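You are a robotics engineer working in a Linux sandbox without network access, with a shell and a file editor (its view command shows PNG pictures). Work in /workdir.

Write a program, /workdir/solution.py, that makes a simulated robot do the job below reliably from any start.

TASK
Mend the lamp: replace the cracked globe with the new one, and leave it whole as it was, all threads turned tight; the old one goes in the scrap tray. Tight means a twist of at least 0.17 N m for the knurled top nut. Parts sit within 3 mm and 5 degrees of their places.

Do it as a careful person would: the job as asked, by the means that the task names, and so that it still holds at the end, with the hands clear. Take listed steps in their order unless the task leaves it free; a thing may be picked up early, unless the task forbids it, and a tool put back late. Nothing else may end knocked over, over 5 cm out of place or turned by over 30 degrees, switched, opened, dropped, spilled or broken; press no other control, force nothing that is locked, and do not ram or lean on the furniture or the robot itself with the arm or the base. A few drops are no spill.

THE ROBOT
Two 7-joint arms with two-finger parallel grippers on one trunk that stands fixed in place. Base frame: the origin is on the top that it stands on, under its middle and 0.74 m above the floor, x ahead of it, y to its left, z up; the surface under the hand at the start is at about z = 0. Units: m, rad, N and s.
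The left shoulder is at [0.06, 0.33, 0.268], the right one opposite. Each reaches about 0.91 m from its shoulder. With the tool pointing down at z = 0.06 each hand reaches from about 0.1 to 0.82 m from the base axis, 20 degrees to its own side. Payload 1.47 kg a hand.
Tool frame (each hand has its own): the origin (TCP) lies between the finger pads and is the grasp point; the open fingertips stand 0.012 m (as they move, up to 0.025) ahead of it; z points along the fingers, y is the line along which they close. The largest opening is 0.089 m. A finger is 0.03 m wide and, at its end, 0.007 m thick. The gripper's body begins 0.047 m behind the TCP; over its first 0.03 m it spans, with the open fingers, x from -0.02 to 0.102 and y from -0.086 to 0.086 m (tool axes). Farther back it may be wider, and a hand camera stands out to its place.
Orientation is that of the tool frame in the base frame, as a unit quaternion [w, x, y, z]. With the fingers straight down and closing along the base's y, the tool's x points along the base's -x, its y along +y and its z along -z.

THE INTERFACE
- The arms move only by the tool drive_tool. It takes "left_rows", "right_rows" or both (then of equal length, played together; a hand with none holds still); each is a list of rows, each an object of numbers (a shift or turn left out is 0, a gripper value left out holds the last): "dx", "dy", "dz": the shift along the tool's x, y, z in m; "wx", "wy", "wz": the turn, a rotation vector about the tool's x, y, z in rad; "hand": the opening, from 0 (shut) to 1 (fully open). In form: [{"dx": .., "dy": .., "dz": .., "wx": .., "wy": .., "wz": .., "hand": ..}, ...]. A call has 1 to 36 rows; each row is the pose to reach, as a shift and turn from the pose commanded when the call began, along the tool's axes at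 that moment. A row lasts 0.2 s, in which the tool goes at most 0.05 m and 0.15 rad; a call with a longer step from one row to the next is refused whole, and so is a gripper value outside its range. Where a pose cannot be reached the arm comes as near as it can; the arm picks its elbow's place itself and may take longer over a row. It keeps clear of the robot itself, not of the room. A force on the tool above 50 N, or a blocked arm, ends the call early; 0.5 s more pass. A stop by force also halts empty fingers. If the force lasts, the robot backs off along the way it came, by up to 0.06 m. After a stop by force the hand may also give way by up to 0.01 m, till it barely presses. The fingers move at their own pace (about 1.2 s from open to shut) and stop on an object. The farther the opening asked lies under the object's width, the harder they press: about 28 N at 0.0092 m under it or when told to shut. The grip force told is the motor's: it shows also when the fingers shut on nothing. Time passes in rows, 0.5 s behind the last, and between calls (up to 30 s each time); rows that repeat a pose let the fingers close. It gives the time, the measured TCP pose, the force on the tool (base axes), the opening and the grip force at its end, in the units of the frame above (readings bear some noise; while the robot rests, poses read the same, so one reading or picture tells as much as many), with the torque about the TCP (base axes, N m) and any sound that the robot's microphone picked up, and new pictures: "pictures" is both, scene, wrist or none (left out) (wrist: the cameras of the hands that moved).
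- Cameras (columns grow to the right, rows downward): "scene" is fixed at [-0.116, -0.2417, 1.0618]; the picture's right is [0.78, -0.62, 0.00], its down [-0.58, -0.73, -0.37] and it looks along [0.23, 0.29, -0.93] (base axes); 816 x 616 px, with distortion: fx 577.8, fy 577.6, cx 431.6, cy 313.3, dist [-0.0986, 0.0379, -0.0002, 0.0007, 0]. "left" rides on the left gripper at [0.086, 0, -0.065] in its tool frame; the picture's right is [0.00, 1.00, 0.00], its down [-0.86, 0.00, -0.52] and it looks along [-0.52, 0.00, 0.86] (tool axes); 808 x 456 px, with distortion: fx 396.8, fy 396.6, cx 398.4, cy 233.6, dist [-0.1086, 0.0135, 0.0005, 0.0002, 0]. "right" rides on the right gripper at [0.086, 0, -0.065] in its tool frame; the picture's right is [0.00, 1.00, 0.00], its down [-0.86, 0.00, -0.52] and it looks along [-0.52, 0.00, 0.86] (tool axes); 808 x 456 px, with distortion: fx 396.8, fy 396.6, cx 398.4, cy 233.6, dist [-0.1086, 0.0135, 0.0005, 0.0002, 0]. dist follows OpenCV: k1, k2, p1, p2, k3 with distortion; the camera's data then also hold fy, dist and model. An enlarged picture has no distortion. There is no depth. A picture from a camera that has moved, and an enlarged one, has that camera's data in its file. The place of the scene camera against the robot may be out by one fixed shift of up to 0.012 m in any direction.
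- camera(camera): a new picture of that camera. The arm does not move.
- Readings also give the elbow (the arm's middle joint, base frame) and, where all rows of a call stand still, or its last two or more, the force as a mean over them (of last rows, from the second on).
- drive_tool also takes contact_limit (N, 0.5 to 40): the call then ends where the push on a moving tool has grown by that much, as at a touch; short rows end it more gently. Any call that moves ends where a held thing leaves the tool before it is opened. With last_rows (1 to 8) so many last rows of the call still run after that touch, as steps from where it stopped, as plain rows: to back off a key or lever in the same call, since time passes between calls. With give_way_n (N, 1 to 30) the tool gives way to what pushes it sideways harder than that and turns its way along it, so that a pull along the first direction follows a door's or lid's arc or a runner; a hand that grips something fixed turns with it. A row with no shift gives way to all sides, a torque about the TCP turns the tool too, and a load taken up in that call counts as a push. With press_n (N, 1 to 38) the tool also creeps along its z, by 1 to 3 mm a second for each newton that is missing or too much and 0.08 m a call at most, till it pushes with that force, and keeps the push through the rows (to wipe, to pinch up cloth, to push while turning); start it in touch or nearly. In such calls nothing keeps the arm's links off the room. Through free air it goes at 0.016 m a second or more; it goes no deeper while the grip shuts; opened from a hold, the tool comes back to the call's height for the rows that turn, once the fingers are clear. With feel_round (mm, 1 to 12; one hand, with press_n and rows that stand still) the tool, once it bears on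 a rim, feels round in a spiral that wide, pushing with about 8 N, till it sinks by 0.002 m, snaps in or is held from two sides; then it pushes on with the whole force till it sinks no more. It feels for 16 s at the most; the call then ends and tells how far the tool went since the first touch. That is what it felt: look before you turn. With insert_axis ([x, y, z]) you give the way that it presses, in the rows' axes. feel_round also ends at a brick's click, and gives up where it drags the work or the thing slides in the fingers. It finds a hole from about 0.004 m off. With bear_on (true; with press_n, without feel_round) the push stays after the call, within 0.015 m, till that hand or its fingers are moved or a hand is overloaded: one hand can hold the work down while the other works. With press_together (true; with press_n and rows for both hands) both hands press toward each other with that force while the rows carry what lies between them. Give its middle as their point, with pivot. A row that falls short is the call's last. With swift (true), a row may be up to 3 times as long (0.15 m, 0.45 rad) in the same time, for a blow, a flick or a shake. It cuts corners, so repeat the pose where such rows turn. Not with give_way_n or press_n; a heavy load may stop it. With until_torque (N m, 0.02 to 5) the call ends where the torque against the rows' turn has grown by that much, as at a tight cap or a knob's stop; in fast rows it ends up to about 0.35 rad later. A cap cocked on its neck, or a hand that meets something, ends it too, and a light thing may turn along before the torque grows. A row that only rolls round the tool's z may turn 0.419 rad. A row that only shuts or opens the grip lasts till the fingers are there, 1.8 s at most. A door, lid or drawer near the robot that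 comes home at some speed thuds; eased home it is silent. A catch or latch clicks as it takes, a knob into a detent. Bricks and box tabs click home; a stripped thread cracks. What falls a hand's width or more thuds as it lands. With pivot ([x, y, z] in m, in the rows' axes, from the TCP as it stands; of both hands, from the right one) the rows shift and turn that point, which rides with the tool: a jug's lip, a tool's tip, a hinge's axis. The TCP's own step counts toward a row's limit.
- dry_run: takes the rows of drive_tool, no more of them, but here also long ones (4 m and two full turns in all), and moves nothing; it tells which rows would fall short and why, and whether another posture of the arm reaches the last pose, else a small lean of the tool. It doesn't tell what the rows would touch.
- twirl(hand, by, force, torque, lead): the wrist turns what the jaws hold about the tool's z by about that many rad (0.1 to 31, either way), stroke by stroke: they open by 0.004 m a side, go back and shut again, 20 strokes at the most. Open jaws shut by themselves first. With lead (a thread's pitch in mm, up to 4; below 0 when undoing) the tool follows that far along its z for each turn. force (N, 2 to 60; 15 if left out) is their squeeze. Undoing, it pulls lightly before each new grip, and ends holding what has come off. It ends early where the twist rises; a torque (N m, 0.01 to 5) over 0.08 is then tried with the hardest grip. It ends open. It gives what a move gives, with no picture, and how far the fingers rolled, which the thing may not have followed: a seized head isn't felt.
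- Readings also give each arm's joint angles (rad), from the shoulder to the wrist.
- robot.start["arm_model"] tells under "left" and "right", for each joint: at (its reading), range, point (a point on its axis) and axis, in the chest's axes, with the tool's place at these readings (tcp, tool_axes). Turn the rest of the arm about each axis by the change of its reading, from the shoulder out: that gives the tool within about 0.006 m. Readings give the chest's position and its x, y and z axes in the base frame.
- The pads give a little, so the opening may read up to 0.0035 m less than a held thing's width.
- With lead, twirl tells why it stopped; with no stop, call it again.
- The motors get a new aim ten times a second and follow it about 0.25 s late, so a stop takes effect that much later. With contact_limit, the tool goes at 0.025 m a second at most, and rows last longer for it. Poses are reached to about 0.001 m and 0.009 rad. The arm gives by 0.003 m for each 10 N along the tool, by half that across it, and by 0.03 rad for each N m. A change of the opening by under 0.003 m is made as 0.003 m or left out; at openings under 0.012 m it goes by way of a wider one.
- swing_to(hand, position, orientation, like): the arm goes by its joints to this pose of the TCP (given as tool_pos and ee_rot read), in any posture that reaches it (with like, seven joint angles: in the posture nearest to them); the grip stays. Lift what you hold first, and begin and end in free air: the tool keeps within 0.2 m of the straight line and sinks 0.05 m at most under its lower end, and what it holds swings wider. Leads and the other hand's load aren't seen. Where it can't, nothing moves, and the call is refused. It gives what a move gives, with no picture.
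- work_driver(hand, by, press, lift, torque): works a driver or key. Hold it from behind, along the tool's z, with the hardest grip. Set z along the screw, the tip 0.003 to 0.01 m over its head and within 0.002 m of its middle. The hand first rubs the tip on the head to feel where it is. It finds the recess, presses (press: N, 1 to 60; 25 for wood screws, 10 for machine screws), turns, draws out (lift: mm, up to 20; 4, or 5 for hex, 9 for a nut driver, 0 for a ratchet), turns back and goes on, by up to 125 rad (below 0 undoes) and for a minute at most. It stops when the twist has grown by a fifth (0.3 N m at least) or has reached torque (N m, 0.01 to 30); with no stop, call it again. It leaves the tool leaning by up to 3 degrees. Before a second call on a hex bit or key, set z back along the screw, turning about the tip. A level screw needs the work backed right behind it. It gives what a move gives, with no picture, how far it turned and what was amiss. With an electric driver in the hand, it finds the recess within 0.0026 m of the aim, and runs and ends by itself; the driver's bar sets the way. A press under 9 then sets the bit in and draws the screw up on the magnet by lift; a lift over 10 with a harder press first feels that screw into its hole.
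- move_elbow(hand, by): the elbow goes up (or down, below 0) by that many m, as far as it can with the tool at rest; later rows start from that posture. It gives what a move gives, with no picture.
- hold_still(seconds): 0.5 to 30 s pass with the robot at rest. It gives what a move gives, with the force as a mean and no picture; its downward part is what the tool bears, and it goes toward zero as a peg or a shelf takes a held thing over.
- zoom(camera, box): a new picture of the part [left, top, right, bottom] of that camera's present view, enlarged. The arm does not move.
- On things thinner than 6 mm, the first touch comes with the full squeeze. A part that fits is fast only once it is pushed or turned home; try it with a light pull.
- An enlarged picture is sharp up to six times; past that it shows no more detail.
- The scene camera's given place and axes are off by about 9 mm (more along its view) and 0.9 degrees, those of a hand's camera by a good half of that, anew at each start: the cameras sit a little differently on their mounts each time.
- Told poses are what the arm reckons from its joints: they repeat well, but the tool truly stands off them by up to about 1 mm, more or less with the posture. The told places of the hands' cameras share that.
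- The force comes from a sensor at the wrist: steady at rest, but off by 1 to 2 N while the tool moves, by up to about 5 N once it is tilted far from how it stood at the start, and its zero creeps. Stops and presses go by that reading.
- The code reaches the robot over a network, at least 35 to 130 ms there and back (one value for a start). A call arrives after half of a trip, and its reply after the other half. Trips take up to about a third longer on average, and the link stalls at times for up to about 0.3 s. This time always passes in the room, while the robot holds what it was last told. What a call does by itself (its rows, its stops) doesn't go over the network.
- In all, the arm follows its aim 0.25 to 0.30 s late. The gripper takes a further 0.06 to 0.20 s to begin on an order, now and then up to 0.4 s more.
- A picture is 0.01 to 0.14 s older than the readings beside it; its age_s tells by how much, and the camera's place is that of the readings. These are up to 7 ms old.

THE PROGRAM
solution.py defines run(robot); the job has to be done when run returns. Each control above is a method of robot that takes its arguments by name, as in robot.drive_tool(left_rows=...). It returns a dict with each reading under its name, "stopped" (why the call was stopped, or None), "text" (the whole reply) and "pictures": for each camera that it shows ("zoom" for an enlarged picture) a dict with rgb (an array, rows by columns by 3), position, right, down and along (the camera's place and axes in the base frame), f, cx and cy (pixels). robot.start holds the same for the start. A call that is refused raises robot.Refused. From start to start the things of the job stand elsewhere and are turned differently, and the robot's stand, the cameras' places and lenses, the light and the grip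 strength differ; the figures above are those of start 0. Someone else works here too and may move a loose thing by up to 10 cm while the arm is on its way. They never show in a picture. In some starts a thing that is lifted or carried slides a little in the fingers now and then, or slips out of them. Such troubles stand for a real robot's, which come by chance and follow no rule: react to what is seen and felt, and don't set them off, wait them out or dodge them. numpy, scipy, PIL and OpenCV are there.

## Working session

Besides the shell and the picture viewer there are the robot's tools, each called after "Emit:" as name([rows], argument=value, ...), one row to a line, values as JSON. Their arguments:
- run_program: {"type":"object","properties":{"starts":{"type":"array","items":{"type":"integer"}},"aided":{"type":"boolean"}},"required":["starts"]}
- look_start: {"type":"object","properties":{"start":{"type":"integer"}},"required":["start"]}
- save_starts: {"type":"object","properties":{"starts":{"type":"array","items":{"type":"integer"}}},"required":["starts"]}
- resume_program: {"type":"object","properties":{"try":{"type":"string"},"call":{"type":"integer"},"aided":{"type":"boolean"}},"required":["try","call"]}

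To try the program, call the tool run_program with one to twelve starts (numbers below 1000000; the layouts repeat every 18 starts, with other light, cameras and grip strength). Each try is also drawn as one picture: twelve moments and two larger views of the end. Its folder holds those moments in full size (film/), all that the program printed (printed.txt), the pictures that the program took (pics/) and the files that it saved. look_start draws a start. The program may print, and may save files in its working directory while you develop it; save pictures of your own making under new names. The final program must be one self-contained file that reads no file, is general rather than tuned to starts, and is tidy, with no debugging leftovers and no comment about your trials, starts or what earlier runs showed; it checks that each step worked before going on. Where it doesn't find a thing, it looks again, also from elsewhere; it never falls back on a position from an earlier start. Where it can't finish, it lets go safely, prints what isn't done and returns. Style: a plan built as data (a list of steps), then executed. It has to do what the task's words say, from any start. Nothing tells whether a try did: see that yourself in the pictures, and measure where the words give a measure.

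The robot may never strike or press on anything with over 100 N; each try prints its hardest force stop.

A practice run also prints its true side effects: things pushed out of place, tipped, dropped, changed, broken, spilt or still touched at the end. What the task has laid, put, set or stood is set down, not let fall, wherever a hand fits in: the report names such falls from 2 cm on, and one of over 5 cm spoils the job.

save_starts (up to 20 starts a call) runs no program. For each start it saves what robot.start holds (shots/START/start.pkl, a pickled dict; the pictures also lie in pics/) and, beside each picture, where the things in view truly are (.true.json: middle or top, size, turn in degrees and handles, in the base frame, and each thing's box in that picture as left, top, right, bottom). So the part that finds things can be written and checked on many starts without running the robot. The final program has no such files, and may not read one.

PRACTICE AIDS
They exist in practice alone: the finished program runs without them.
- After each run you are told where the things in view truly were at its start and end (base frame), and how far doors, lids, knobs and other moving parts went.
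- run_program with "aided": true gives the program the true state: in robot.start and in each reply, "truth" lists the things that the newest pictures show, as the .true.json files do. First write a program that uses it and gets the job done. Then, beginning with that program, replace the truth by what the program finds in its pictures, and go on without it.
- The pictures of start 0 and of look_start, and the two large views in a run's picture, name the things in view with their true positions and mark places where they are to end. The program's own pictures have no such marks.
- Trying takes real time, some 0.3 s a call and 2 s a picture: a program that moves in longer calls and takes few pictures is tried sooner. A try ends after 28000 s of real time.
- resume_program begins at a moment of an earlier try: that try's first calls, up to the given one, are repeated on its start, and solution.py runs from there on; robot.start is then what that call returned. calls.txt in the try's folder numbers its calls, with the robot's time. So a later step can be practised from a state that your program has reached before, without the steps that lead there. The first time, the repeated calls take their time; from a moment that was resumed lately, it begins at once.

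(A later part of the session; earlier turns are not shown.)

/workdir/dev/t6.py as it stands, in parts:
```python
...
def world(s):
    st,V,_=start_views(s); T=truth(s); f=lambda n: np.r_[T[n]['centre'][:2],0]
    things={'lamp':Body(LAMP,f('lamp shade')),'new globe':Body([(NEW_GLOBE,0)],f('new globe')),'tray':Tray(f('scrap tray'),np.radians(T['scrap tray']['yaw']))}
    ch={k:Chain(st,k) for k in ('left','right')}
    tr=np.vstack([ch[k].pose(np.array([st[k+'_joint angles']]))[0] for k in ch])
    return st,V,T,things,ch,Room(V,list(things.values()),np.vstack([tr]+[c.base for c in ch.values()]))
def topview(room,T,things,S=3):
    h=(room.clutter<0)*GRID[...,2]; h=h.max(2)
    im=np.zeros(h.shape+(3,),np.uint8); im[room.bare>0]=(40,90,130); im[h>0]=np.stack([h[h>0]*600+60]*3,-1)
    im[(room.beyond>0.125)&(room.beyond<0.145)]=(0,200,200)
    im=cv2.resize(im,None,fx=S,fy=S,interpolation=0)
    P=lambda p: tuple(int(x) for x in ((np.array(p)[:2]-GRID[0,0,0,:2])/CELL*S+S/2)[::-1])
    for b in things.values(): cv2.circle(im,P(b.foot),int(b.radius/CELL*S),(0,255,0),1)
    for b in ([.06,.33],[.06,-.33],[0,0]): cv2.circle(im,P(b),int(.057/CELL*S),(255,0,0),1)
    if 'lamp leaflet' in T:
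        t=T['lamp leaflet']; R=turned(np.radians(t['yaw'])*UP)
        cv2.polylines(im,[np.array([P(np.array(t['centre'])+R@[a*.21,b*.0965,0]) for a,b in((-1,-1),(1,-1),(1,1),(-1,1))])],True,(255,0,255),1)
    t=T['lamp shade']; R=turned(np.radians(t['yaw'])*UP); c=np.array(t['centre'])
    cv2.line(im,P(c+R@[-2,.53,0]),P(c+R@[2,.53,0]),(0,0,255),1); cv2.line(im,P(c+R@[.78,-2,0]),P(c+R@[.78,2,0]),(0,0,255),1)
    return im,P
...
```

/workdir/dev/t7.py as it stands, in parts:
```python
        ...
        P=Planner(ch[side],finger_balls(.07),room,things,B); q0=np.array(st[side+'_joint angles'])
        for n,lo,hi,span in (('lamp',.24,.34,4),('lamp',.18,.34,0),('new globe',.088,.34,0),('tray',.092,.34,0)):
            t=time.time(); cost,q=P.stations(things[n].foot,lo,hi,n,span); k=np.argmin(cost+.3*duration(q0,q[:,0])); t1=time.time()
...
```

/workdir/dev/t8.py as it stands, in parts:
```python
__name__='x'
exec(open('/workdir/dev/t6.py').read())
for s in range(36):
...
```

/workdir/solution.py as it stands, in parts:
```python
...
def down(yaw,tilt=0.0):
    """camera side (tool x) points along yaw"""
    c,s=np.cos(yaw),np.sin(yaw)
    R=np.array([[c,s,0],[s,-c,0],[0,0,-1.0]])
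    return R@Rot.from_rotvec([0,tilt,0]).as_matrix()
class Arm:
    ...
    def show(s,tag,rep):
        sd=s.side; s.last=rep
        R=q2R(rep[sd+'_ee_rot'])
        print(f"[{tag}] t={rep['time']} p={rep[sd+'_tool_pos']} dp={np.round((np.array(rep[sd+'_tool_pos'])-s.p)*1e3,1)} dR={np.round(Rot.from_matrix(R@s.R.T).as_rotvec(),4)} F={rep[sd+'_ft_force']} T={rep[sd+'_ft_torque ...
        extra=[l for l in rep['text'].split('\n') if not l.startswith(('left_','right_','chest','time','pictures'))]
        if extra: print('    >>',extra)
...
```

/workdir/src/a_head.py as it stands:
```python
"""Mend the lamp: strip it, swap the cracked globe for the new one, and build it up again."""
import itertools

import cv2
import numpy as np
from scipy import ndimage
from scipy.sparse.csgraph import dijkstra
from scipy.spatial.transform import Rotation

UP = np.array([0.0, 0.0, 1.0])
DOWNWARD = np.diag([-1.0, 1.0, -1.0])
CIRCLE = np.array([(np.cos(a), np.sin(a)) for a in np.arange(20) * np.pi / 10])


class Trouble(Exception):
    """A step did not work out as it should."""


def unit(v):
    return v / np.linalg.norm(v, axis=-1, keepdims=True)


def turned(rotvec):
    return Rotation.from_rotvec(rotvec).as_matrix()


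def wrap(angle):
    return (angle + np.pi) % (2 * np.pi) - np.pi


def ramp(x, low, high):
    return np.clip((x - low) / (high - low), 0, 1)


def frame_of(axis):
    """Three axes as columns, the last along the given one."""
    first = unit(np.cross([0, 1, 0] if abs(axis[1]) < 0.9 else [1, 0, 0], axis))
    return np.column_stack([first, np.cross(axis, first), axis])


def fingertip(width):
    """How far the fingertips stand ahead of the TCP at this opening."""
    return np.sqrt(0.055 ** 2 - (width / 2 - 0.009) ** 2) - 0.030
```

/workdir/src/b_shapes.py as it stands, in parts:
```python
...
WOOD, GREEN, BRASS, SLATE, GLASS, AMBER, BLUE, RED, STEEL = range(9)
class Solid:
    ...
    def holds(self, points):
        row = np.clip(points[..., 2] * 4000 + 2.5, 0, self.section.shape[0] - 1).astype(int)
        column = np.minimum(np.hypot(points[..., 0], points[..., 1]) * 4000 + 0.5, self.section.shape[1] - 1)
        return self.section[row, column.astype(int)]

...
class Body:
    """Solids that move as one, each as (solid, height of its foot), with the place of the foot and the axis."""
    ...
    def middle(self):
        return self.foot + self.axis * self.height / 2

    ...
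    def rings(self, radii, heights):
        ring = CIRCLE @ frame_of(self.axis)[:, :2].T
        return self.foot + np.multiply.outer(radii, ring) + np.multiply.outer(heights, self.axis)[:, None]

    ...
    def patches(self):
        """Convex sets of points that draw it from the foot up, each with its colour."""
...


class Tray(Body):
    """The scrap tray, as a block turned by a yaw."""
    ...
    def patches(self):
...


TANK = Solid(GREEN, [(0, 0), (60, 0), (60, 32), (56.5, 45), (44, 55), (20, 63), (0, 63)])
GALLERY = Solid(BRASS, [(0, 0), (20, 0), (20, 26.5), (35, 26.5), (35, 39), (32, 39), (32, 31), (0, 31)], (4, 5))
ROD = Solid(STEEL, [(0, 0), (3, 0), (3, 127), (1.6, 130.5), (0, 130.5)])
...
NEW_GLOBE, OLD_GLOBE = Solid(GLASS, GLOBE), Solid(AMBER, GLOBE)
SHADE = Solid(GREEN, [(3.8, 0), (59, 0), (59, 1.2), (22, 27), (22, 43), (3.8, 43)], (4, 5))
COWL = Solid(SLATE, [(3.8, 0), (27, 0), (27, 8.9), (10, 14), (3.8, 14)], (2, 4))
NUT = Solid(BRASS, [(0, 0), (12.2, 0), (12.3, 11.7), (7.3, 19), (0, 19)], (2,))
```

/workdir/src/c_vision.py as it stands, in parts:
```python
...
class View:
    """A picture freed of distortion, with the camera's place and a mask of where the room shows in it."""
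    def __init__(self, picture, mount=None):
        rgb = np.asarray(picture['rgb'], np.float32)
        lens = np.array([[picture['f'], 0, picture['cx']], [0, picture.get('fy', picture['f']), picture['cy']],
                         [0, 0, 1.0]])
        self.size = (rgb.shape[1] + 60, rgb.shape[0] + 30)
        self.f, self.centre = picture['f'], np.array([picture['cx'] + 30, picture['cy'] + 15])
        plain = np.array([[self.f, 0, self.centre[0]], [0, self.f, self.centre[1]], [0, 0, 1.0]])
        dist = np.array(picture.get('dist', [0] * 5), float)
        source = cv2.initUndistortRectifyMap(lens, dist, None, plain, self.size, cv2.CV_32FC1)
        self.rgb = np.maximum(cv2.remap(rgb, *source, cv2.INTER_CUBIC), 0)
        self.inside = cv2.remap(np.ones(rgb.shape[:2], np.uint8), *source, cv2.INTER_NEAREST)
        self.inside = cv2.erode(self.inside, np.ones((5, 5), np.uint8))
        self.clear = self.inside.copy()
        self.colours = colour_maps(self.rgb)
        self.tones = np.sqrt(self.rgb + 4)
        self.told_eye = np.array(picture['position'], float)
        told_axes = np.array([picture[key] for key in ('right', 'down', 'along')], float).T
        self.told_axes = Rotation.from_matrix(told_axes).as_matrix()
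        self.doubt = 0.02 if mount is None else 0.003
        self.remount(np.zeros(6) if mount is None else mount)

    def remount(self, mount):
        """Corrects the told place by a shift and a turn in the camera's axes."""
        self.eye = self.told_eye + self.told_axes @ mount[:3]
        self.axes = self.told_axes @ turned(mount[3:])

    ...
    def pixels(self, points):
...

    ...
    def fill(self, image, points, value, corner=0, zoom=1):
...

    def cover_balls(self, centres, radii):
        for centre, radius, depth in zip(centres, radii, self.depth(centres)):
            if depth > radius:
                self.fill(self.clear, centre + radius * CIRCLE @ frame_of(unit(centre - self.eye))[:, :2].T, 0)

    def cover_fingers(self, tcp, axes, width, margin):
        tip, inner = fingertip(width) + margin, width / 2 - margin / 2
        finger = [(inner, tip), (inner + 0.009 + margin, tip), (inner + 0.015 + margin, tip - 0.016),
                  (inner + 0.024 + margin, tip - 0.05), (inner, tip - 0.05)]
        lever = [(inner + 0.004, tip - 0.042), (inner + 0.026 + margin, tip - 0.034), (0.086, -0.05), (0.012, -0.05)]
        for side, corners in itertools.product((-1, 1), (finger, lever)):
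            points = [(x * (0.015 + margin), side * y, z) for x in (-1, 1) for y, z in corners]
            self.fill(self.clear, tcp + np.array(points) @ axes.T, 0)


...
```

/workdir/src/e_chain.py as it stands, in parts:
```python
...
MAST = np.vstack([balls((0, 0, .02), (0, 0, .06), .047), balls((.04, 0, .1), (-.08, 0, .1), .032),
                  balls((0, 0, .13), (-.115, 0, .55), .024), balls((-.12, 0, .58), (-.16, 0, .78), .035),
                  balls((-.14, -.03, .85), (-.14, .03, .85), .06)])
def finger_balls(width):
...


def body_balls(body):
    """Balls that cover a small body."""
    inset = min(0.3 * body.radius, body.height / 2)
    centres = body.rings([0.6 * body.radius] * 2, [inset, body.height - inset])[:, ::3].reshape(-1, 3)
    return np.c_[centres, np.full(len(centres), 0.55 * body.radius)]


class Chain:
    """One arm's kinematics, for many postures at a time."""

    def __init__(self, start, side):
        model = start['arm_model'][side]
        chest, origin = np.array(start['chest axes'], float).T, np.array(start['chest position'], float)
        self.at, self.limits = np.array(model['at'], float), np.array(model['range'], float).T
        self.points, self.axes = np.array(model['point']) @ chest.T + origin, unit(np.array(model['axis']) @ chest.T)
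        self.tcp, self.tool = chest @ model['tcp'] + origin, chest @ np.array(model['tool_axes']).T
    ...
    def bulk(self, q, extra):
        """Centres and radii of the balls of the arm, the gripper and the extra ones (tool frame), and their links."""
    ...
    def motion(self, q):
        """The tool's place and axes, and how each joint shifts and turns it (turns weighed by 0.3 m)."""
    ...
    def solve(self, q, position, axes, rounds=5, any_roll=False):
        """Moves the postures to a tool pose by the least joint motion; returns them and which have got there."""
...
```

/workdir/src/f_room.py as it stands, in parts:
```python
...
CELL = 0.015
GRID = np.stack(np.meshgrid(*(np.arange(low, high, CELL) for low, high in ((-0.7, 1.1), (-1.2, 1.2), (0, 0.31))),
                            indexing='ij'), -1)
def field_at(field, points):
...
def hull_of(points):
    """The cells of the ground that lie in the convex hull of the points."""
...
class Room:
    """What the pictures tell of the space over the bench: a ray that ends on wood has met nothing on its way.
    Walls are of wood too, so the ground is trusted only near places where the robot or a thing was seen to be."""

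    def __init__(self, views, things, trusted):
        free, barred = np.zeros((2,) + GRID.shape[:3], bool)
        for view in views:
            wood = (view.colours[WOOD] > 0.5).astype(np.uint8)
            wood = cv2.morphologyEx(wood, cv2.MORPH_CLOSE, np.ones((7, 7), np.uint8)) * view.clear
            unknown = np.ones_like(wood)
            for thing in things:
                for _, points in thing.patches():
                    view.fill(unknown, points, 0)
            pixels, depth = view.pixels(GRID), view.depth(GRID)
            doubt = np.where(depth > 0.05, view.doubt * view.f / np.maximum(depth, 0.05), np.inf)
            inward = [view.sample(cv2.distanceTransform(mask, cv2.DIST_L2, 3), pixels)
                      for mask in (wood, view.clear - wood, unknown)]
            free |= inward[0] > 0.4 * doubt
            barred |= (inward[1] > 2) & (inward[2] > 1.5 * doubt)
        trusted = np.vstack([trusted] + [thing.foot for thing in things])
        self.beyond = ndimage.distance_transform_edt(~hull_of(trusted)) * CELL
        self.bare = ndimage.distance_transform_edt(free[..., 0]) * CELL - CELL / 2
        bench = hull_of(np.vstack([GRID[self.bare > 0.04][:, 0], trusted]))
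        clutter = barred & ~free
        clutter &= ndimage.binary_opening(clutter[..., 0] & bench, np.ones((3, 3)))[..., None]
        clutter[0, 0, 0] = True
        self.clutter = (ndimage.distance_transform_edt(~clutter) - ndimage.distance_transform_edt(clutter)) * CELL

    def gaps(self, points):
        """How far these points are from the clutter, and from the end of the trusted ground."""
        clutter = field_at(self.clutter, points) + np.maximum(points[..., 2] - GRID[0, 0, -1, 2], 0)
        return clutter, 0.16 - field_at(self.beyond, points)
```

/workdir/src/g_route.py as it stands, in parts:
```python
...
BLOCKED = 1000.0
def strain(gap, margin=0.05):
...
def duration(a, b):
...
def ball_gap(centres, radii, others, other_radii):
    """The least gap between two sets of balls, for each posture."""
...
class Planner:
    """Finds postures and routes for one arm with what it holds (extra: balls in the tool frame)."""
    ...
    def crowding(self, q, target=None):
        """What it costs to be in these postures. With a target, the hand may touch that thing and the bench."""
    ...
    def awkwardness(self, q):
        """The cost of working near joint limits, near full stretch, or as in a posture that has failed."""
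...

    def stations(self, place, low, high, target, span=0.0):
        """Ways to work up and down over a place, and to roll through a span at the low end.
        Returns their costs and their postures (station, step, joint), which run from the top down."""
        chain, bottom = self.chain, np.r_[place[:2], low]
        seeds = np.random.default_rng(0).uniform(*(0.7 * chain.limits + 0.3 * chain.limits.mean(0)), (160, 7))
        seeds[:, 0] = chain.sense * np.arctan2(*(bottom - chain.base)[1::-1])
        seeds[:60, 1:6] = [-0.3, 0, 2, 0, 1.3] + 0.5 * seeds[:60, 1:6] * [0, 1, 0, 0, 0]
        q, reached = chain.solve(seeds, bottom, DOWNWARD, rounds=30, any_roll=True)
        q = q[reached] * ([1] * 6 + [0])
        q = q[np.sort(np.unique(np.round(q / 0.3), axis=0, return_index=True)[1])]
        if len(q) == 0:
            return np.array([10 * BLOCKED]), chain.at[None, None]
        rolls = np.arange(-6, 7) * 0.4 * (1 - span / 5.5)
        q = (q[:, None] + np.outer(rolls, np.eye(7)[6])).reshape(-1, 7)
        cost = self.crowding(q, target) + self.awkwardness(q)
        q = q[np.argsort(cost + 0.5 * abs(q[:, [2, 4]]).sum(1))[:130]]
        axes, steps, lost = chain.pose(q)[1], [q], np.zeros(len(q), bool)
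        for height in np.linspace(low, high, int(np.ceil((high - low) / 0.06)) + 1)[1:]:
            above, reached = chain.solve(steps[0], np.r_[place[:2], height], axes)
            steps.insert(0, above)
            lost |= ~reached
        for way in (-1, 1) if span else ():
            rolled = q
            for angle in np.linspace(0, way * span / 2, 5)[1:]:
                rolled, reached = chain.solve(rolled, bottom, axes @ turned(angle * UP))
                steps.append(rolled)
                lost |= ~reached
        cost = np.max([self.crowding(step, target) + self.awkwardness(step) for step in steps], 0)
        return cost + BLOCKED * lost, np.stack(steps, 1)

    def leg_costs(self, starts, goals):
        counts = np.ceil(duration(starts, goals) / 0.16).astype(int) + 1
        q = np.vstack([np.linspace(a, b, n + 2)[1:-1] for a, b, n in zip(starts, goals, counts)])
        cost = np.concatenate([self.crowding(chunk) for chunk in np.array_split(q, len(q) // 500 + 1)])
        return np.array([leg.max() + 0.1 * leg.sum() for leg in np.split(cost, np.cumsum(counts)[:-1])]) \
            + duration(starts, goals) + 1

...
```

View /workdir/dev/m.png

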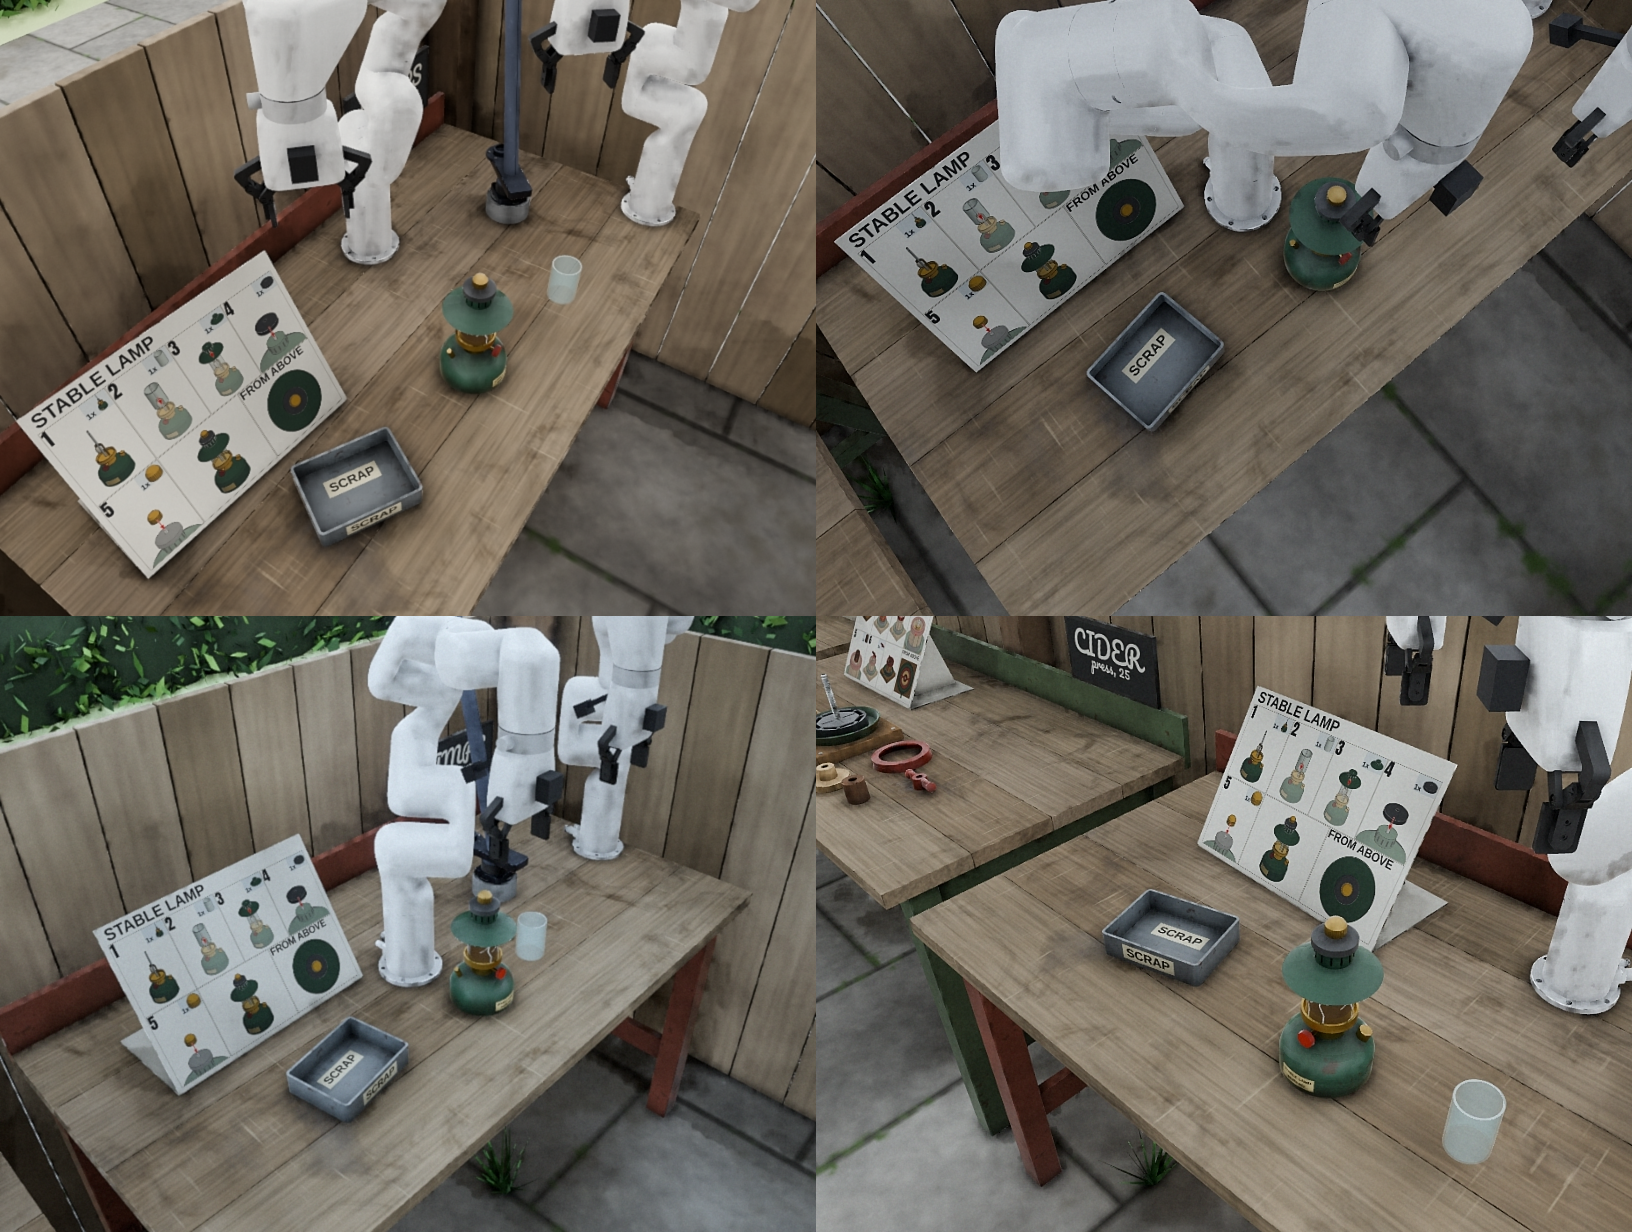

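```bash
cd /workdir && python3 - <<'E'
s=open('src/f_room.py').read()
s=s.replace("def __init__(self, views, things, trusted):","def __init__(self, views, things, places, robot):")
s=s.replace("""        trusted = np.vstack([trusted] + [thing.foot for thing in things])
        self.beyond = ndimage.distance_transform_edt(~hull_of(trusted)) * CELL
""","""        trusted = np.vstack([places] + [thing.foot for thing in things])
        beyond = [ndimage.distance_transform_edt(~hull_of(x)) * CELL for x in (trusted, np.vstack([trusted, robot]))]
        self.trust = np.maximum(0.16 - beyond[0], 0.08 - beyond[1])
""")
s=s.replace("0.16 - field_at(self.beyond, points)","field_at(self.trust, points)")
s=s.replace("only near places where the robot or a thing was seen to be.","only near the things, the places and the robot's points.")
open('src/f_room.py','w').write(s)
s=open('dev/t6.py').read()
s=s.replace("for c in ch.values()]))","for c in ch.values()]),np.vstack([ch[k].bulk(np.array([st[k+'_joint angles']]),finger_balls(.089))[0][0] for k in ch]))").replace("(room.beyond>0.125)&(room.beyond<0.145)","abs(room.trust-.02)<.01")
open('dev/t6.py','w').write(s)
E
cat > dev/t9.py <<'E'
__name__='x'
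exec(open('/workdir/dev/t6.py').read())
st,V,T,things,ch,room=world(31); v=V[0]; t=T['lamp shade']; R=turned(np.radians(t['yaw'])*UP); c=np.r_[t['centre'][:2],0]
for px in ([100,111],[300,67]):
    p=np.array(px)+[30,15]; w=v.axes@np.r_[(p-v.centre)/v.f,1]; k=(0.54-(v.eye-c)@R[:,1])/(w@R[:,1]); print('fence top',(v.eye+k*w)[2])
st,V,T,things,ch,room=world(13)
for side,o in (('left','right'),('right','left')):
    c,r,l=ch[o].bulk(np.array([st[o+'_joint angles']]),finger_balls(.089)); B=np.vstack([MAST,np.c_[c[0],r][l<2]])
    P=Planner(ch[side],finger_balls(.05),room,things,B); q0=np.array(st[side+'_joint angles'])
    for n,lo,hi,span in [('lamp',.24,h,sp) for h in (.28,.30,.34) for sp in (4,3,2)]+[('lamp',.18,h,0) for h in (.29,.31,.325,.34)]:
        cost,q=P.stations(things[n].foot,lo,hi,n,span); k=np.argmin(cost)
        print('  %-5s %.2f-%.3f span %d cost %6.1f'%(side,lo,hi,span,cost[k]),np.round(q[k,0],1),'crowd %.1f awk %.1f'%(P.crowding(q[k],n).max(),P.awkwardness(q[k]).max()), np.round(np.linalg.svd(ch[side].motion(q[k])[2],compute_uv=False)[:,-1].min(),3))
E
python3 dev/t9.py
```

```text
fence top 0.5025610020569309
fence top 0.48483324891183144
  left  0.24-0.280 span 4 cost    7.7 [-1.3 -1.   1.8  0.8  1.   1.8  0.7] crowd 3.5 awk 7.3 0.044
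  left  0.24-0.280 span 3 cost    6.5 [ 1.   1.4  2.3  0.8 -2.   2.2  0.9] crowd 3.0 awk 6.5 0.048
  left  0.24-0.280 span 2 cost    6.5 [ 1.   1.4  2.3  0.8 -2.   2.2  1.5] crowd 3.0 awk 6.5 0.048
  left  0.24-0.300 span 4 cost    9.4 [ 1.4  0.7 -0.2  0.8  0.1  1.6  0.7] crowd 5.0 awk 9.3 0.035
  left  0.24-0.300 span 3 cost    9.3 [ 1.3  0.7 -0.   0.8  0.   1.6  0.7] crowd 3.5 awk 9.3 0.035
  left  0.24-0.300 span 2 cost    9.3 [ 1.3  0.7 -0.   0.8  0.   1.6  0.8] crowd 3.4 awk 9.3 0.035
  left  0.24-0.340 span 4 cost 1017.1 [ 1.3  1.  -0.   0.3  0.   1.9 -0.7] crowd 9.3 awk 17.1 0.013
  left  0.24-0.340 span 3 cost 1017.1 [ 1.3  1.  -0.   0.3  0.   1.9 -1.1] crowd 8.0 awk 17.1 0.014
  left  0.24-0.340 span 2 cost 1017.1 [ 1.3  1.  -0.   0.3  0.   1.9 -1. ] crowd 8.6 awk 17.1 0.014
  left  0.18-0.290 span 0 cost    7.7 [ 1.   1.4  2.4  0.8 -2.2  2.3  1.1] crowd 0.0 awk 7.7 0.042
  left  0.18-0.310 span 0 cost   11.4 [ 1.3  0.8 -0.   0.7  0.   1.7  0.8] crowd 0.0 awk 11.4 0.027
  left  0.18-0.325 span 0 cost 1019.5 [ 1.3  0.9 -0.   0.4  0.   1.8  0.8] crowd 0.0 awk 19.5 0.001
  left  0.18-0.340 span 0 cost 1017.2 [ 1.3  1.  -0.   0.3  0.   1.9 -2.4] crowd 0.2 awk 17.2 0.012
  right 0.24-0.280 span 4 cost  156.4 [ 1.5 -1.6 -0.5  2.6 -0.6  2.  -0.6] crowd 156.1 awk 18.6 0.135
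  right 0.24-0.280 span 3 cost  154.8 [ 1.5 -1.6 -0.5  2.6 -0.6  2.  -0.4] crowd 154.6 awk 12.6 0.136
  right 0.24-0.280 span 2 cost  135.7 [ 1.7 -1.7 -0.5  2.6 -0.6  2.2 -0.5] crowd 135.6 awk 14.8 0.14
  right 0.24-0.300 span 4 cost  156.4 [ 1.5 -1.5 -0.5  2.5 -0.5  2.  -0.6] crowd 156.1 awk 18.6 0.135
  right 0.24-0.300 span 3 cost  154.8 [ 1.5 -1.5 -0.5  2.5 -0.5  2.  -0.4] crowd 154.6 awk 12.6 0.136
  right 0.24-0.300 span 2 cost  135.7 [ 1.8 -1.6 -0.5  2.5 -0.6  2.2 -0.5] crowd 135.6 awk 14.8 0.14
  right 0.24-0.340 span 4 cost  156.4 [ 1.6 -1.4 -0.4  2.4 -0.5  2.1 -0.6] crowd 156.1 awk 18.6 0.135
  right 0.24-0.340 span 3 cost  154.8 [ 1.6 -1.4 -0.4  2.4 -0.5  2.1 -0.4] crowd 154.6 awk 12.6 0.136
  right 0.24-0.340 span 2 cost  135.7 [ 1.8 -1.5 -0.4  2.4 -0.5  2.2 -0.5] crowd 135.6 awk 14.8 0.14
  right 0.18-0.290 span 0 cost   15.7 [-0.4 -0.6  0.3  2.4 -3.  -1.4 -2.4] crowd 3.0 awk 12.7 0.115
  right 0.18-0.310 span 0 cost   16.2 [-0.4 -0.6  0.3  2.3 -3.  -1.4  2.4] crowd 4.8 awk 13.1 0.115
  right 0.18-0.325 span 0 cost   16.2 [-0.4 -0.6  0.3  2.3 -3.  -1.5  2.4] crowd 4.7 awk 13.5 0.115
  right 0.18-0.340 span 0 cost   16.1 [-0.4 -0.6  0.3  2.2 -3.  -1.5  2.4] crowd 4.6 awk 13.8 0.115
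```

```bash
cd /workdir && python3 - <<'E'
s=open('src/e_chain.py').read()
old=s[s.index('def body_balls('):s.index('class Chain')]
s=s.replace(old,'''def body_balls(body):
    """Balls that about fill a small body."""
    radius = min(0.45 * body.radius, body.height / 2)
    heights = np.linspace(radius, body.height - radius, 3)
    centres = body.rings([body.radius - 0.8 * radius] * 3, heights)[:, ::3].reshape(-1, 3)
    return np.c_[centres, np.full(len(centres), radius)]


''')
open('src/e_chain.py','w').write(s)

s=open('src/c_vision.py').read()
s=s.replace('''    def cover_balls(self, centres, radii):
        for centre, radius, depth in zip(centres, radii, self.depth(centres)):
            if depth > radius:
                self.fill(self.clear, centre + radius * CIRCLE @ frame_of(unit(centre - self.eye))[:, :2].T, 0)
''','''    def cover_balls(self, centres, radii, within=np.inf):
        """Marks where the robot shows; only what is nearer than within hides the things looked for."""
        for centre, radius, depth in zip(centres, radii, self.depth(centres)):
            if depth > radius:
                outline = centre + radius * CIRCLE @ frame_of(unit(centre - self.eye))[:, :2].T
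                self.fill(self.clear if depth < within else self.roomy, outline, 0)
''')
s=s.replace('''        self.inside = cv2.remap(np.ones(rgb.shape[:2], np.uint8), *source, cv2.INTER_NEAREST)
        self.inside = cv2.erode(self.inside, np.ones((5, 5), np.uint8))
        self.clear = self.inside.copy()
''','''        inside = cv2.remap(np.ones(rgb.shape[:2], np.uint8), *source, cv2.INTER_NEAREST)
        self.clear, self.roomy = cv2.erode(inside, np.ones((5, 5), np.uint8)), np.ones_like(inside)
''')
s=s.replace('''        self.doubt = 0.02 if mount is None else 0.003
        self.remount(np.zeros(6) if mount is None else mount)
''','''        self.remount(mount)
''')
s=s.replace('''        """Corrects the told place by a shift and a turn in the camera's axes."""
''','''        """Corrects the told place by a shift and a turn in the camera's axes, if these are known."""
        self.doubt, mount = (0.02, np.zeros(6)) if mount is None else (0.004, mount)
''')
s=s.replace('''    def cover_fingers(self''','''    def cover_body(self, body):
        for _, points in body.patches():
            self.fill(self.clear, body.middle + 1.1 * (points - body.middle), 0)

    def cover_fingers(self''')
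open('src/c_vision.py','w').write(s)

s=open('src/f_room.py').read()
s=s.replace('''            wood = (view.colours[WOOD] > 0.5).astype(np.uint8)
            wood = cv2.morphologyEx(wood, cv2.MORPH_CLOSE, np.ones((7, 7), np.uint8)) * view.clear
''','''            wood, clear = (view.colours[WOOD] > 0.5).astype(np.uint8), view.clear * view.roomy
            wood = cv2.morphologyEx(wood, cv2.MORPH_CLOSE, np.ones((7, 7), np.uint8)) * clear
''').replace("(wood, view.clear - wood, unknown)","(wood, clear - wood, unknown)")
open('src/f_room.py','w').write(s)

s=open('src/g_route.py').read()
old=s[s.index('    def stations('):s.index('    def leg_costs(')]
new='''    def glide(self, q, position, roll=0.0, target=None):
        """Follows a straight move of the tool, with a roll, from these postures: its cost and the postures on the way."""
        start, axes = self.chain.pose(q)
        count = int(np.ceil(max(np.linalg.norm(position - start, axis=1).max() / 0.06, abs(roll) / 0.5, 1)))
        steps, lost = [q], np.zeros(len(q), bool)
        for share in np.arange(1, count + 1) / count:
            q, reached = self.chain.solve(q, start + share * (position - start), axes @ turned(share * roll * UP))
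            steps.append(q)
            lost |= ~reached
        cost = np.max([self.crowding(step, target) + self.awkwardness(step) for step in steps], 0)
        return cost + BLOCKED * lost, np.stack(steps, 1)

    def stations(self, place, low, high, target=None, roll=0.0):
        """Ways to work up and down over a place, with a roll at the low end.
        Returns their costs and their postures (station, step, joint), which run from the top down."""
        chain, bottom = self.chain, np.r_[place[:2], low]
        seeds = np.random.default_rng(0).uniform(*(0.7 * chain.limits + 0.3 * chain.limits.mean(0)), (160, 7))
        seeds[:, 0] = chain.sense * np.arctan2(*(bottom - chain.base)[1::-1])
        seeds[:60, 1:6] = [-0.3, 0, 2, 0, 1.3] + 0.5 * seeds[:60, 1:6] * [0, 1, 0, 0, 0]
        q, reached = chain.solve(seeds, bottom, DOWNWARD, rounds=30, any_roll=True)
        if not reached.any():
            return np.array([10 * BLOCKED]), chain.at[None, None]
        q = q[reached] * ([1] * 6 + [0])
        q = q[np.sort(np.unique(np.round(q / 0.3), axis=0, return_index=True)[1])]
        middles = np.arange(-6, 7) * 0.4 * (1 - abs(roll) / 5.5)
        q = (q[:, None] + np.outer(middles, np.eye(7)[6])).reshape(-1, 7)
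        cost = self.crowding(q, target) + self.awkwardness(q) + 2 * abs(q[:, [2, 4]]).sum(1)
        q = q[np.argsort(cost)[:130]]
        if roll:
            q = self.glide(q, bottom, -roll / 2, target)[1][:, -1]
        cost, column = self.glide(q, np.r_[place[:2], high], 0.0, target)
        rolling, sweep = self.glide(q, bottom, roll, target)
        return np.maximum(cost, rolling) + 0.5 * abs(q[:, [2, 4]]).sum(1), np.concatenate([column[:, ::-1], sweep], 1)

'''
s=s.replace(old,new)
open('src/g_route.py','w').write(s)

s=open('src/b_shapes.py').read()
s+='''
# Heights of a part's foot on the lamp (seat), where it first meets the lamp on its way down (entry) and of the TCP
# over its foot (grip); the width that the jaws read on it, and the opening to go round it with.
Part = namedtuple('Part', 'solid seat entry grip width opening')
PARTS = {
    'cracked globe': Part(OLD_GLOBE, 0.094, 0.103, 0.088, 0.057, 0.089),
    'new globe': Part(NEW_GLOBE, 0.094, 0.103, 0.088, 0.057, 0.089),
    'shade': Part(SHADE, 0.157, 0.185, 0.0527, 0.0435, 0.068),
    'cowl': Part(COWL, 0.200, 0.2245, 0.024, 0.0528, 0.074),
    'top nut': Part(NUT, 0.214, 0.2245, 0.0268, 0.024, 0.045),
}
ROD_TIP, THREAD_START, THREAD_PITCH, TRAY_FLOOR = 0.2245, 0.2202, 0.001, 0.004


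def lamp_with(names, foot):
    return Body([(TANK, 0), (GALLERY, 0.063), (ROD, 0.094)] + [PARTS[name][:2] for name in names], foot)


def part_at(name, foot, axis=UP):
    return Body([(PARTS[name].solid, 0)], foot, axis)
'''
open('src/b_shapes.py','w').write(s)
s=open('src/a_head.py').read()
s=s.replace("import itertools\n","import itertools\nfrom collections import namedtuple\n")
open('src/a_head.py','w').write(s)
E
cat > src/h_arm.py <<'E'

# ---------------------------------------------------------------- an arm

FULL_OPENING = 0.089
ROW_KEYS = ('dx', 'dy', 'dz', 'wx', 'wy', 'wz')


class Slipped(Trouble):
    """The held part has left the fingers."""


class Arm:
    """Moves one arm, and keeps what it holds (load: its name; held: its body in the tool frame)."""

    def __init__(self, robot, readings, side):
        self.robot, self.readings, self.side = robot, readings, side
        self.chain = Chain(robot.start, side)
        self.aim, self.opening = self.pose, self.width
        self.load, self.held, self.shunned = None, None, []

    def reading(self, name):
        return np.array(self.readings[f'{self.side}_{name}'], float)

    @property
    def pose(self):
        return self.reading('tool_pos'), Rotation.from_quat(np.roll(self.reading('ee_rot'), -1)).as_matrix()

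    @property
    def posture(self):
        return self.reading('joint angles')

    @property
    def width(self):
        return float(self.reading('grip_width'))

    @property
    def holding(self):
        position, axes = self.pose
        return part_at(self.load, position + axes @ self.held.foot, axes @ self.held.axis)

    def hold(self, name, body):
        position, axes = self.pose
        self.load, self.held = name, part_at(name, (body.foot - position) @ axes, body.axis @ axes)

    def extra_balls(self):
        return np.vstack([finger_balls(self.width)] + ([body_balls(self.held)] if self.load else []))

    def bulk(self):
        centres, radii, link = self.chain.bulk(self.posture[None], self.extra_balls())
        return np.c_[centres[0], radii], link

    def call(self, control, **arguments):
        """Makes a call; tells whether it was stopped."""
        try:
            reply = getattr(self.robot, control)(**arguments)
        except self.robot.Refused as refusal:
            raise Trouble(f'the {self.side} arm refused a move: {refusal}')
        self.readings.update(reply)
        if reply['stopped'] or 'press_n' in arguments:
            self.aim = self.pose
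        if self.load and self.width < 0.6 * PARTS[self.load].width:
            raise Slipped(f'the {self.load} slipped out of the fingers')
        return bool(reply['stopped'])

    def play(self, moves, **options):
        """Plays shifts and turns from the commanded pose; tells whether a limit among the options ended them."""
        rows = [dict(zip(ROW_KEYS, map(float, move)), hand=self.opening / FULL_OPENING) for move in moves]
        position, axes = self.aim
        self.aim = position + axes @ moves[-1][:3], axes @ turned(moves[-1][3:])
        stopped = self.call('drive_tool', **{f'{self.side}_rows': rows}, **options)
        if stopped and not {'contact_limit', 'until_torque'} & set(options):
            raise Trouble(f'the {self.side} arm was stopped: {self.readings["stopped"]}')
        self.check_arrival()
        return stopped

    def check_arrival(self):
        (position, axes), (wanted, wanted_axes) = self.pose, self.aim
        if np.linalg.norm(position - wanted) > 0.005 or np.linalg.norm(axes - wanted_axes) > 0.07:
            self.aim = self.pose
            self.shunned.append(self.posture)
            raise Trouble(f'the {self.side} arm fell short')

    def drive(self, position, axes=None, step=0.04, **options):
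        start, start_axes = self.aim
        turn = Rotation.from_matrix(start_axes.T @ (start_axes if axes is None else axes)).as_rotvec()
        count = int(min(36, 1 + max(np.linalg.norm(position - start) / step, np.linalg.norm(turn) / 0.13)))
        return self.play(np.outer(np.arange(1, count + 1) / count, np.r_[(position - start) @ start_axes, turn]),
                         **options)

    def rise_to(self, height, **options):
        return self.drive(np.r_[self.aim[0][:2], height], **options)

    def roll(self, angle, step=0.38, pauses=0, **options):
        count = int(min(36 - pauses, np.ceil(abs(angle) / step)))
        return self.play(np.outer(np.r_[np.zeros(pauses), np.arange(1, count + 1) / count], angle * np.eye(6)[5]),
                         **options)

    def set_jaws(self, opening):
        self.opening = opening
        self.play(np.zeros((1, 6)))

    def swing(self, goal):
        """Goes by the joints, in pieces along which the tool neither strays nor sinks much."""
        line = np.linspace(self.posture, goal, 25)
        places, axes = self.chain.pose(line)
        first = 0
        while first < len(line) - 1:
            for last in range(len(line) - 1, first, -1):
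                piece = places[first:last + 1]
                stray = piece - np.linspace(piece[0], piece[-1], len(piece))
                if np.linalg.norm(stray, axis=1).max() < 0.12 and piece[:, 2].min() > piece[[0, -1], 2].min() - 0.03:
                    break
            quaternion = np.roll(Rotation.from_matrix(axes[last]).as_quat(), 1)
            stopped = self.call('swing_to', hand=self.side, position=places[last].tolist(),
                                orientation=quaternion.tolist(), like=line[last].tolist())
            if stopped:
                raise Trouble(f'the {self.side} arm was stopped: {self.readings["stopped"]}')
            self.aim, first = (places[last], axes[last]), last
            self.check_arrival()
            if abs(self.posture - line[last]).max() > 0.4:
                raise Trouble(f'the {self.side} arm took another posture than planned')
E
cat > src/i_job.py <<'E'

# ---------------------------------------------------------------- the job

Station = namedtuple('Station', 'arm cost postures roll')
TRAVEL_HEIGHT = 0.34
FIRST_FIT = (30, 20, 12, 8, 5, 2.5, 2, 1.5, 1.5)
ON_BENCH = np.array([0.01, 0.01, 0, 0, 0, 0])


class Moved(Trouble):
    """A thing is not where it was thought to be, so the step is planned anew."""


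class Workshop:
    """Knows where things are, looks at them, and brings a hand over them."""

    def __init__(self, robot):
        self.robot, self.readings = robot, dict(robot.start)
        self.arms = [Arm(robot, self.readings, side) for side in ('left', 'right')]
        self.first_places = [place for arm in self.arms for place in (arm.chain.base, arm.pose[0])]
        self.first_bulk = np.vstack([arm.bulk()[0][:, :3] for arm in self.arms])
        self.stack, self.things, self.mounts = ['cracked globe', 'shade', 'cowl', 'top nut'], {}, {}
        self.views = [(camera, self.look(camera, picture=picture)) for camera, picture in robot.start['pictures'].items()]
        self.room = None

    def other(self, arm):
        return self.arms[arm is self.arms[0]]

    def restack(self, stack):
        self.stack, self.things['lamp'] = stack, lamp_with(stack, self.things['lamp'].foot)

    # ---- looking

    def look(self, camera, focus=None, picture=None):
        view = View(picture or self.robot.camera(camera=camera)['pictures'][camera], self.mounts.get(camera))
        within = np.inf if focus is None else view.depth(focus.middle)
        view.cover_balls(MAST[:, :3], MAST[:, 3], within)
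        for arm in self.arms:
            bulk, link = arm.bulk()
            if arm.side == camera:
                view.cover_fingers(*arm.pose, arm.width, 0.002 if camera in self.mounts else 0.012)
                bulk = bulk[link < 5]
            view.cover_balls(bulk[:, :3], bulk[:, 3] + 0.004, within)
        return view

    def map_room(self):
        self.room = Room([view for _, view in self.views], self.things.values(), self.first_places, self.first_bulk)

    def matches(self, name, views, centre, reach):
        """Places where the views show that thing, best first, leaving out those that another thing takes up."""
        centre = centre * [1, 1, 0]
        if name == 'tray':
            bodies = [Tray(centre, yaw) for yaw in np.linspace(0, np.pi, 4 if reach > 0.3 else 10, endpoint=False)]
        else:
            bodies = [lamp_with(self.stack, centre) if name == 'lamp' else part_at(name, centre)]
        taken = [self.things[other] for other in ('lamp', 'tray') if other in self.things and other != name]
        return [body for score, body in search(views, bodies, reach) if score > 0.2
                and all(np.linalg.norm((body.foot - other.foot)[:2]) > 0.065 for other in taken)]

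    def hunt(self, name, views):
        """Searches the whole bench for a thing: in the views given, then from one lookout after another."""
        lookouts = itertools.product((0.0, -0.8, 0.8), self.arms)
        while True:
            found = self.matches(name, views, np.array([0.3, 0, 0]), 0.75)
            if found:
                self.things[name] = found[0]
                return
            bearing, arm = next(lookouts, (None, None))
            if arm is None:
                raise Trouble(f'the {name} is nowhere to be seen')
            if self.room is None:
                self.map_room()
            place = arm.chain.base + 0.42 * np.array([np.cos(bearing), np.sin(bearing), 0])
            station = self.station(arm, place, 0.44, [0.45], None, [0.0])
            if station.cost < 60:
                self.travel(station)
                views = [self.look(arm.side), self.look('scene')]

    def sight(self, arm, name, view=None):
        """Finds a thing under the hand exactly, and says so if it has moved far."""
        thought = self.things[name]
        view = view or self.look(arm.side, thought)
        seen = self.make_out(arm, name, view)
        if seen is None:
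            self.rise(arm)
            self.hunt(name, [self.look(camera) for camera in ('scene', 'left', 'right')])
            raise Moved(f'the {name} was not under the hand')
        self.things[name] = seen
        if arm.side not in self.mounts and name != 'tray' and np.linalg.norm(seen.foot - thought.foot) < 0.06:
            self.calibrate(arm, name, view)
            raise Moved('the camera is now set')
        if np.linalg.norm(seen.foot - thought.foot) > 0.025:
            raise Moved(f'the {name} stands elsewhere')
        return view

    def make_out(self, arm, name, view):
        thought, hiding = self.things[name], [arm.holding] if arm.load else []
        if name == 'tray' or arm.side not in self.mounts:
            for body in hiding:
                view.cover_body(body)
            return next(iter(self.matches(name, [view], thought.foot, 0.15)), None)
        body, _, found = fit([view], thought, ON_BENCH, hiding, FIRST_FIT[2:])
        if found > 0.5:
            return body
        fits = [fit([view], match, ON_BENCH, hiding, FIRST_FIT[1:])
                for match in self.matches(name, [view], thought.foot, 0.15)[:3]]
        body, _, found = max(fits + [(body, None, found)], key=lambda result: result[2])
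        return body if found > 0.3 else None

    def calibrate(self, arm, name, first_view):
        """Finds how the hand's camera is mounted, from looks at one thing with the hand rolled to and fro."""
        thing, views, (top, axes) = self.things[name], [first_view], arm.aim
        planner, low = self.planner(arm, alone=False), thing.foot[2] + thing.height + 0.05
        for height, way in ((max(low, top[2] - 0.07), 1), (max(low, top[2] - 0.17), -1)):
            place, posture = np.r_[thing.foot[:2], height], arm.posture[None]
            rolls = [way * angle for angle in (2.8, 2.1, 1.4, 0.7, 0, -0.7, -1.4, -2.1)]
            roll = min(rolls, key=lambda r: planner.glide(posture, place, r, name)[0][0] - 8 * min(abs(r), 2.1) - way * r)
            arm.drive(place, arm.aim[1] @ turned(roll * UP))
            views.append(self.look(arm.side, thing))
        arm.rise_to(top[2])
        thing, mount, found = fit(views, thing, 2 * ON_BENCH, (), FIRST_FIT, np.zeros(6))
        if found < 0.3:
            raise Trouble(f'the {name} does not show clearly')
        self.things[name], self.mounts[arm.side] = thing, mount
        self.views += [(arm.side, view) for view in views]
        for camera, view in self.views:
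            view.remount(self.mounts.get(camera))
        self.map_room()

    # ---- getting there

    def planner(self, arm, alone=True, extra=None):
        """A planner for the arm; alone, it reckons that the other arm will make way."""
        bulk, link = self.other(arm).bulk()
        return Planner(arm.chain, arm.extra_balls() if extra is None else extra, self.room, self.things,
                       np.vstack([MAST, bulk[link < 2] if alone else bulk]), arm.shunned)

    def station(self, arm, place, low, highs, target, rolls=(0.0,), extra=None, coming_from=None):
        """The best way for an arm to work over a place; the first of the heights and rolls are the ones liked best."""
        planner, best = self.planner(arm, extra=extra), Station(arm, np.inf, None, 0.0)
        posture = arm.posture if coming_from is None else coming_from
        for roll, high in itertools.product(rolls, highs):
            makeshift = 12 * abs(roll - rolls[0]) + 60 * (highs[0] - high)
            if makeshift < best.cost - 8:
                costs, postures = planner.stations(place, low, high, target, roll)
                costs += makeshift + duration(posture, postures[:, 0])
                if costs.min() < best.cost:
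                    best = Station(arm, costs.min(), postures[costs.argmin()], roll)
        return best

    def travel(self, station):
        """Brings the arm to the top of a station, the other arm making way if it has to."""
        arm, goal = station.arm, station.postures[0]
        if station.cost >= BLOCKED:
            raise Trouble('the place is out of reach')
        cost, route = self.planner(arm).route(arm.posture, goal)
        if cost >= BLOCKED:
            arm.shunned.append(goal)
            raise Trouble('no clear way was found')
        needed = np.vstack([np.linspace(a, b, 8) for a, b in zip(route, route[1:])] + [station.postures])
        centres, radii, _ = arm.chain.bulk(needed, arm.extra_balls())
        self.make_way(self.other(arm), centres.reshape(-1, 3), np.tile(radii, len(needed)))
        for posture in route[1:]:
            arm.swing(posture)

    def make_way(self, arm, needed, needed_radii):
        def gap(postures):
            centres, radii, link = arm.chain.bulk(postures, arm.extra_balls())
            far = link >= 2
            return np.array([ball_gap(row[far], radii[far], needed, needed_radii) for row in centres])

        if gap(arm.posture[None])[0] > 0.05:
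            return
        planner, chain = self.planner(arm, alone=False), arm.chain
        bearing, reach, height = np.array(list(itertools.product(np.arange(-2.6, 2.7, 0.2), (0.28, 0.42), (0.4, 0.55)))).T
        postures = np.tile([0, -0.3, 0, 2, 0, 1.3, np.clip(arm.posture[6], -2.3, 2.3)], (len(bearing), 1))
        postures[:, 0] = chain.sense * bearing
        places = chain.base + np.c_[reach * np.cos(bearing), reach * np.sin(bearing), height]
        postures = chain.solve(postures, places, DOWNWARD, rounds=10, any_roll=True)[0]
        gaps = gap(postures)
        costs = planner.crowding(postures) + 2 * strain(gaps, 0.15) + BLOCKED * (gaps < 0.01) + duration(arm.posture, postures)
        for k in np.argsort(costs)[:5]:
            cost, route = planner.route(arm.posture, postures[k])
            if max(cost, costs[k]) < BLOCKED:
                for posture in route[1:]:
                    arm.swing(posture)
                return
        raise Trouble(f'the {arm.side} arm cannot make way')

    def rise(self, arm):
        """Takes the hand straight up, as far toward the height for travel as it can go."""
        place, planner = arm.aim[0], self.planner(arm, alone=False)
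        for height in np.arange(TRAVEL_HEIGHT, place[2] + 0.01, -0.015):
            steps = planner.glide(arm.posture[None], np.r_[place[:2], height])[1]
            if planner.awkwardness(steps[:, -1])[0] < 14 + planner.awkwardness(steps[:, 0])[0]:
                arm.rise_to(height)
                return
E
cat > src/j_work.py <<'E'


PROBES = [(0, 0)] + [0.0017 * CIRCLE[k] for k in (0, 7, 13, 10, 17, 3)]
TIGHT, TIGHT_ENOUGH = 0.235, 0.19
STROKES = (4.0, 3.0, 2.0)


class Job(Workshop):
    """The steps of the plan. Each can be begun again after a trouble, and goes on from how things stand."""

    def __init__(self, robot):
        super().__init__(robot)
        self.undone, self.nut_fast, self.last_arm = 0.0, True, None

    # ---- steps

    def survey(self):
        for name in ('lamp', 'tray', 'new globe'):
            if name not in self.things:
                self.hunt(name, [view for _, view in self.views])
        self.map_room()
        if not self.mounts:
            station = min((self.lamp_station(arm, 'top nut') for arm in self.arms), key=lambda s: s.cost)
            self.travel(station)
            self.sight(station.arm, 'lamp')
        self.set_scene_camera()

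    def carry(self, name, goal):
        arm = next((arm for arm in self.arms if arm.load == name), None)
        if arm is None:
            station = self.station_to_take(name, goal)
            arm = self.last_arm = station.arm
            self.take(station, name)
        if goal == 'bench':
            return self.set_aside(arm)
        station = self.goal_station(arm, name, goal)
        if station.cost > 150 + self.goal_station(self.other(arm), name, goal).cost:
            self.set_aside(arm, self.other(arm))
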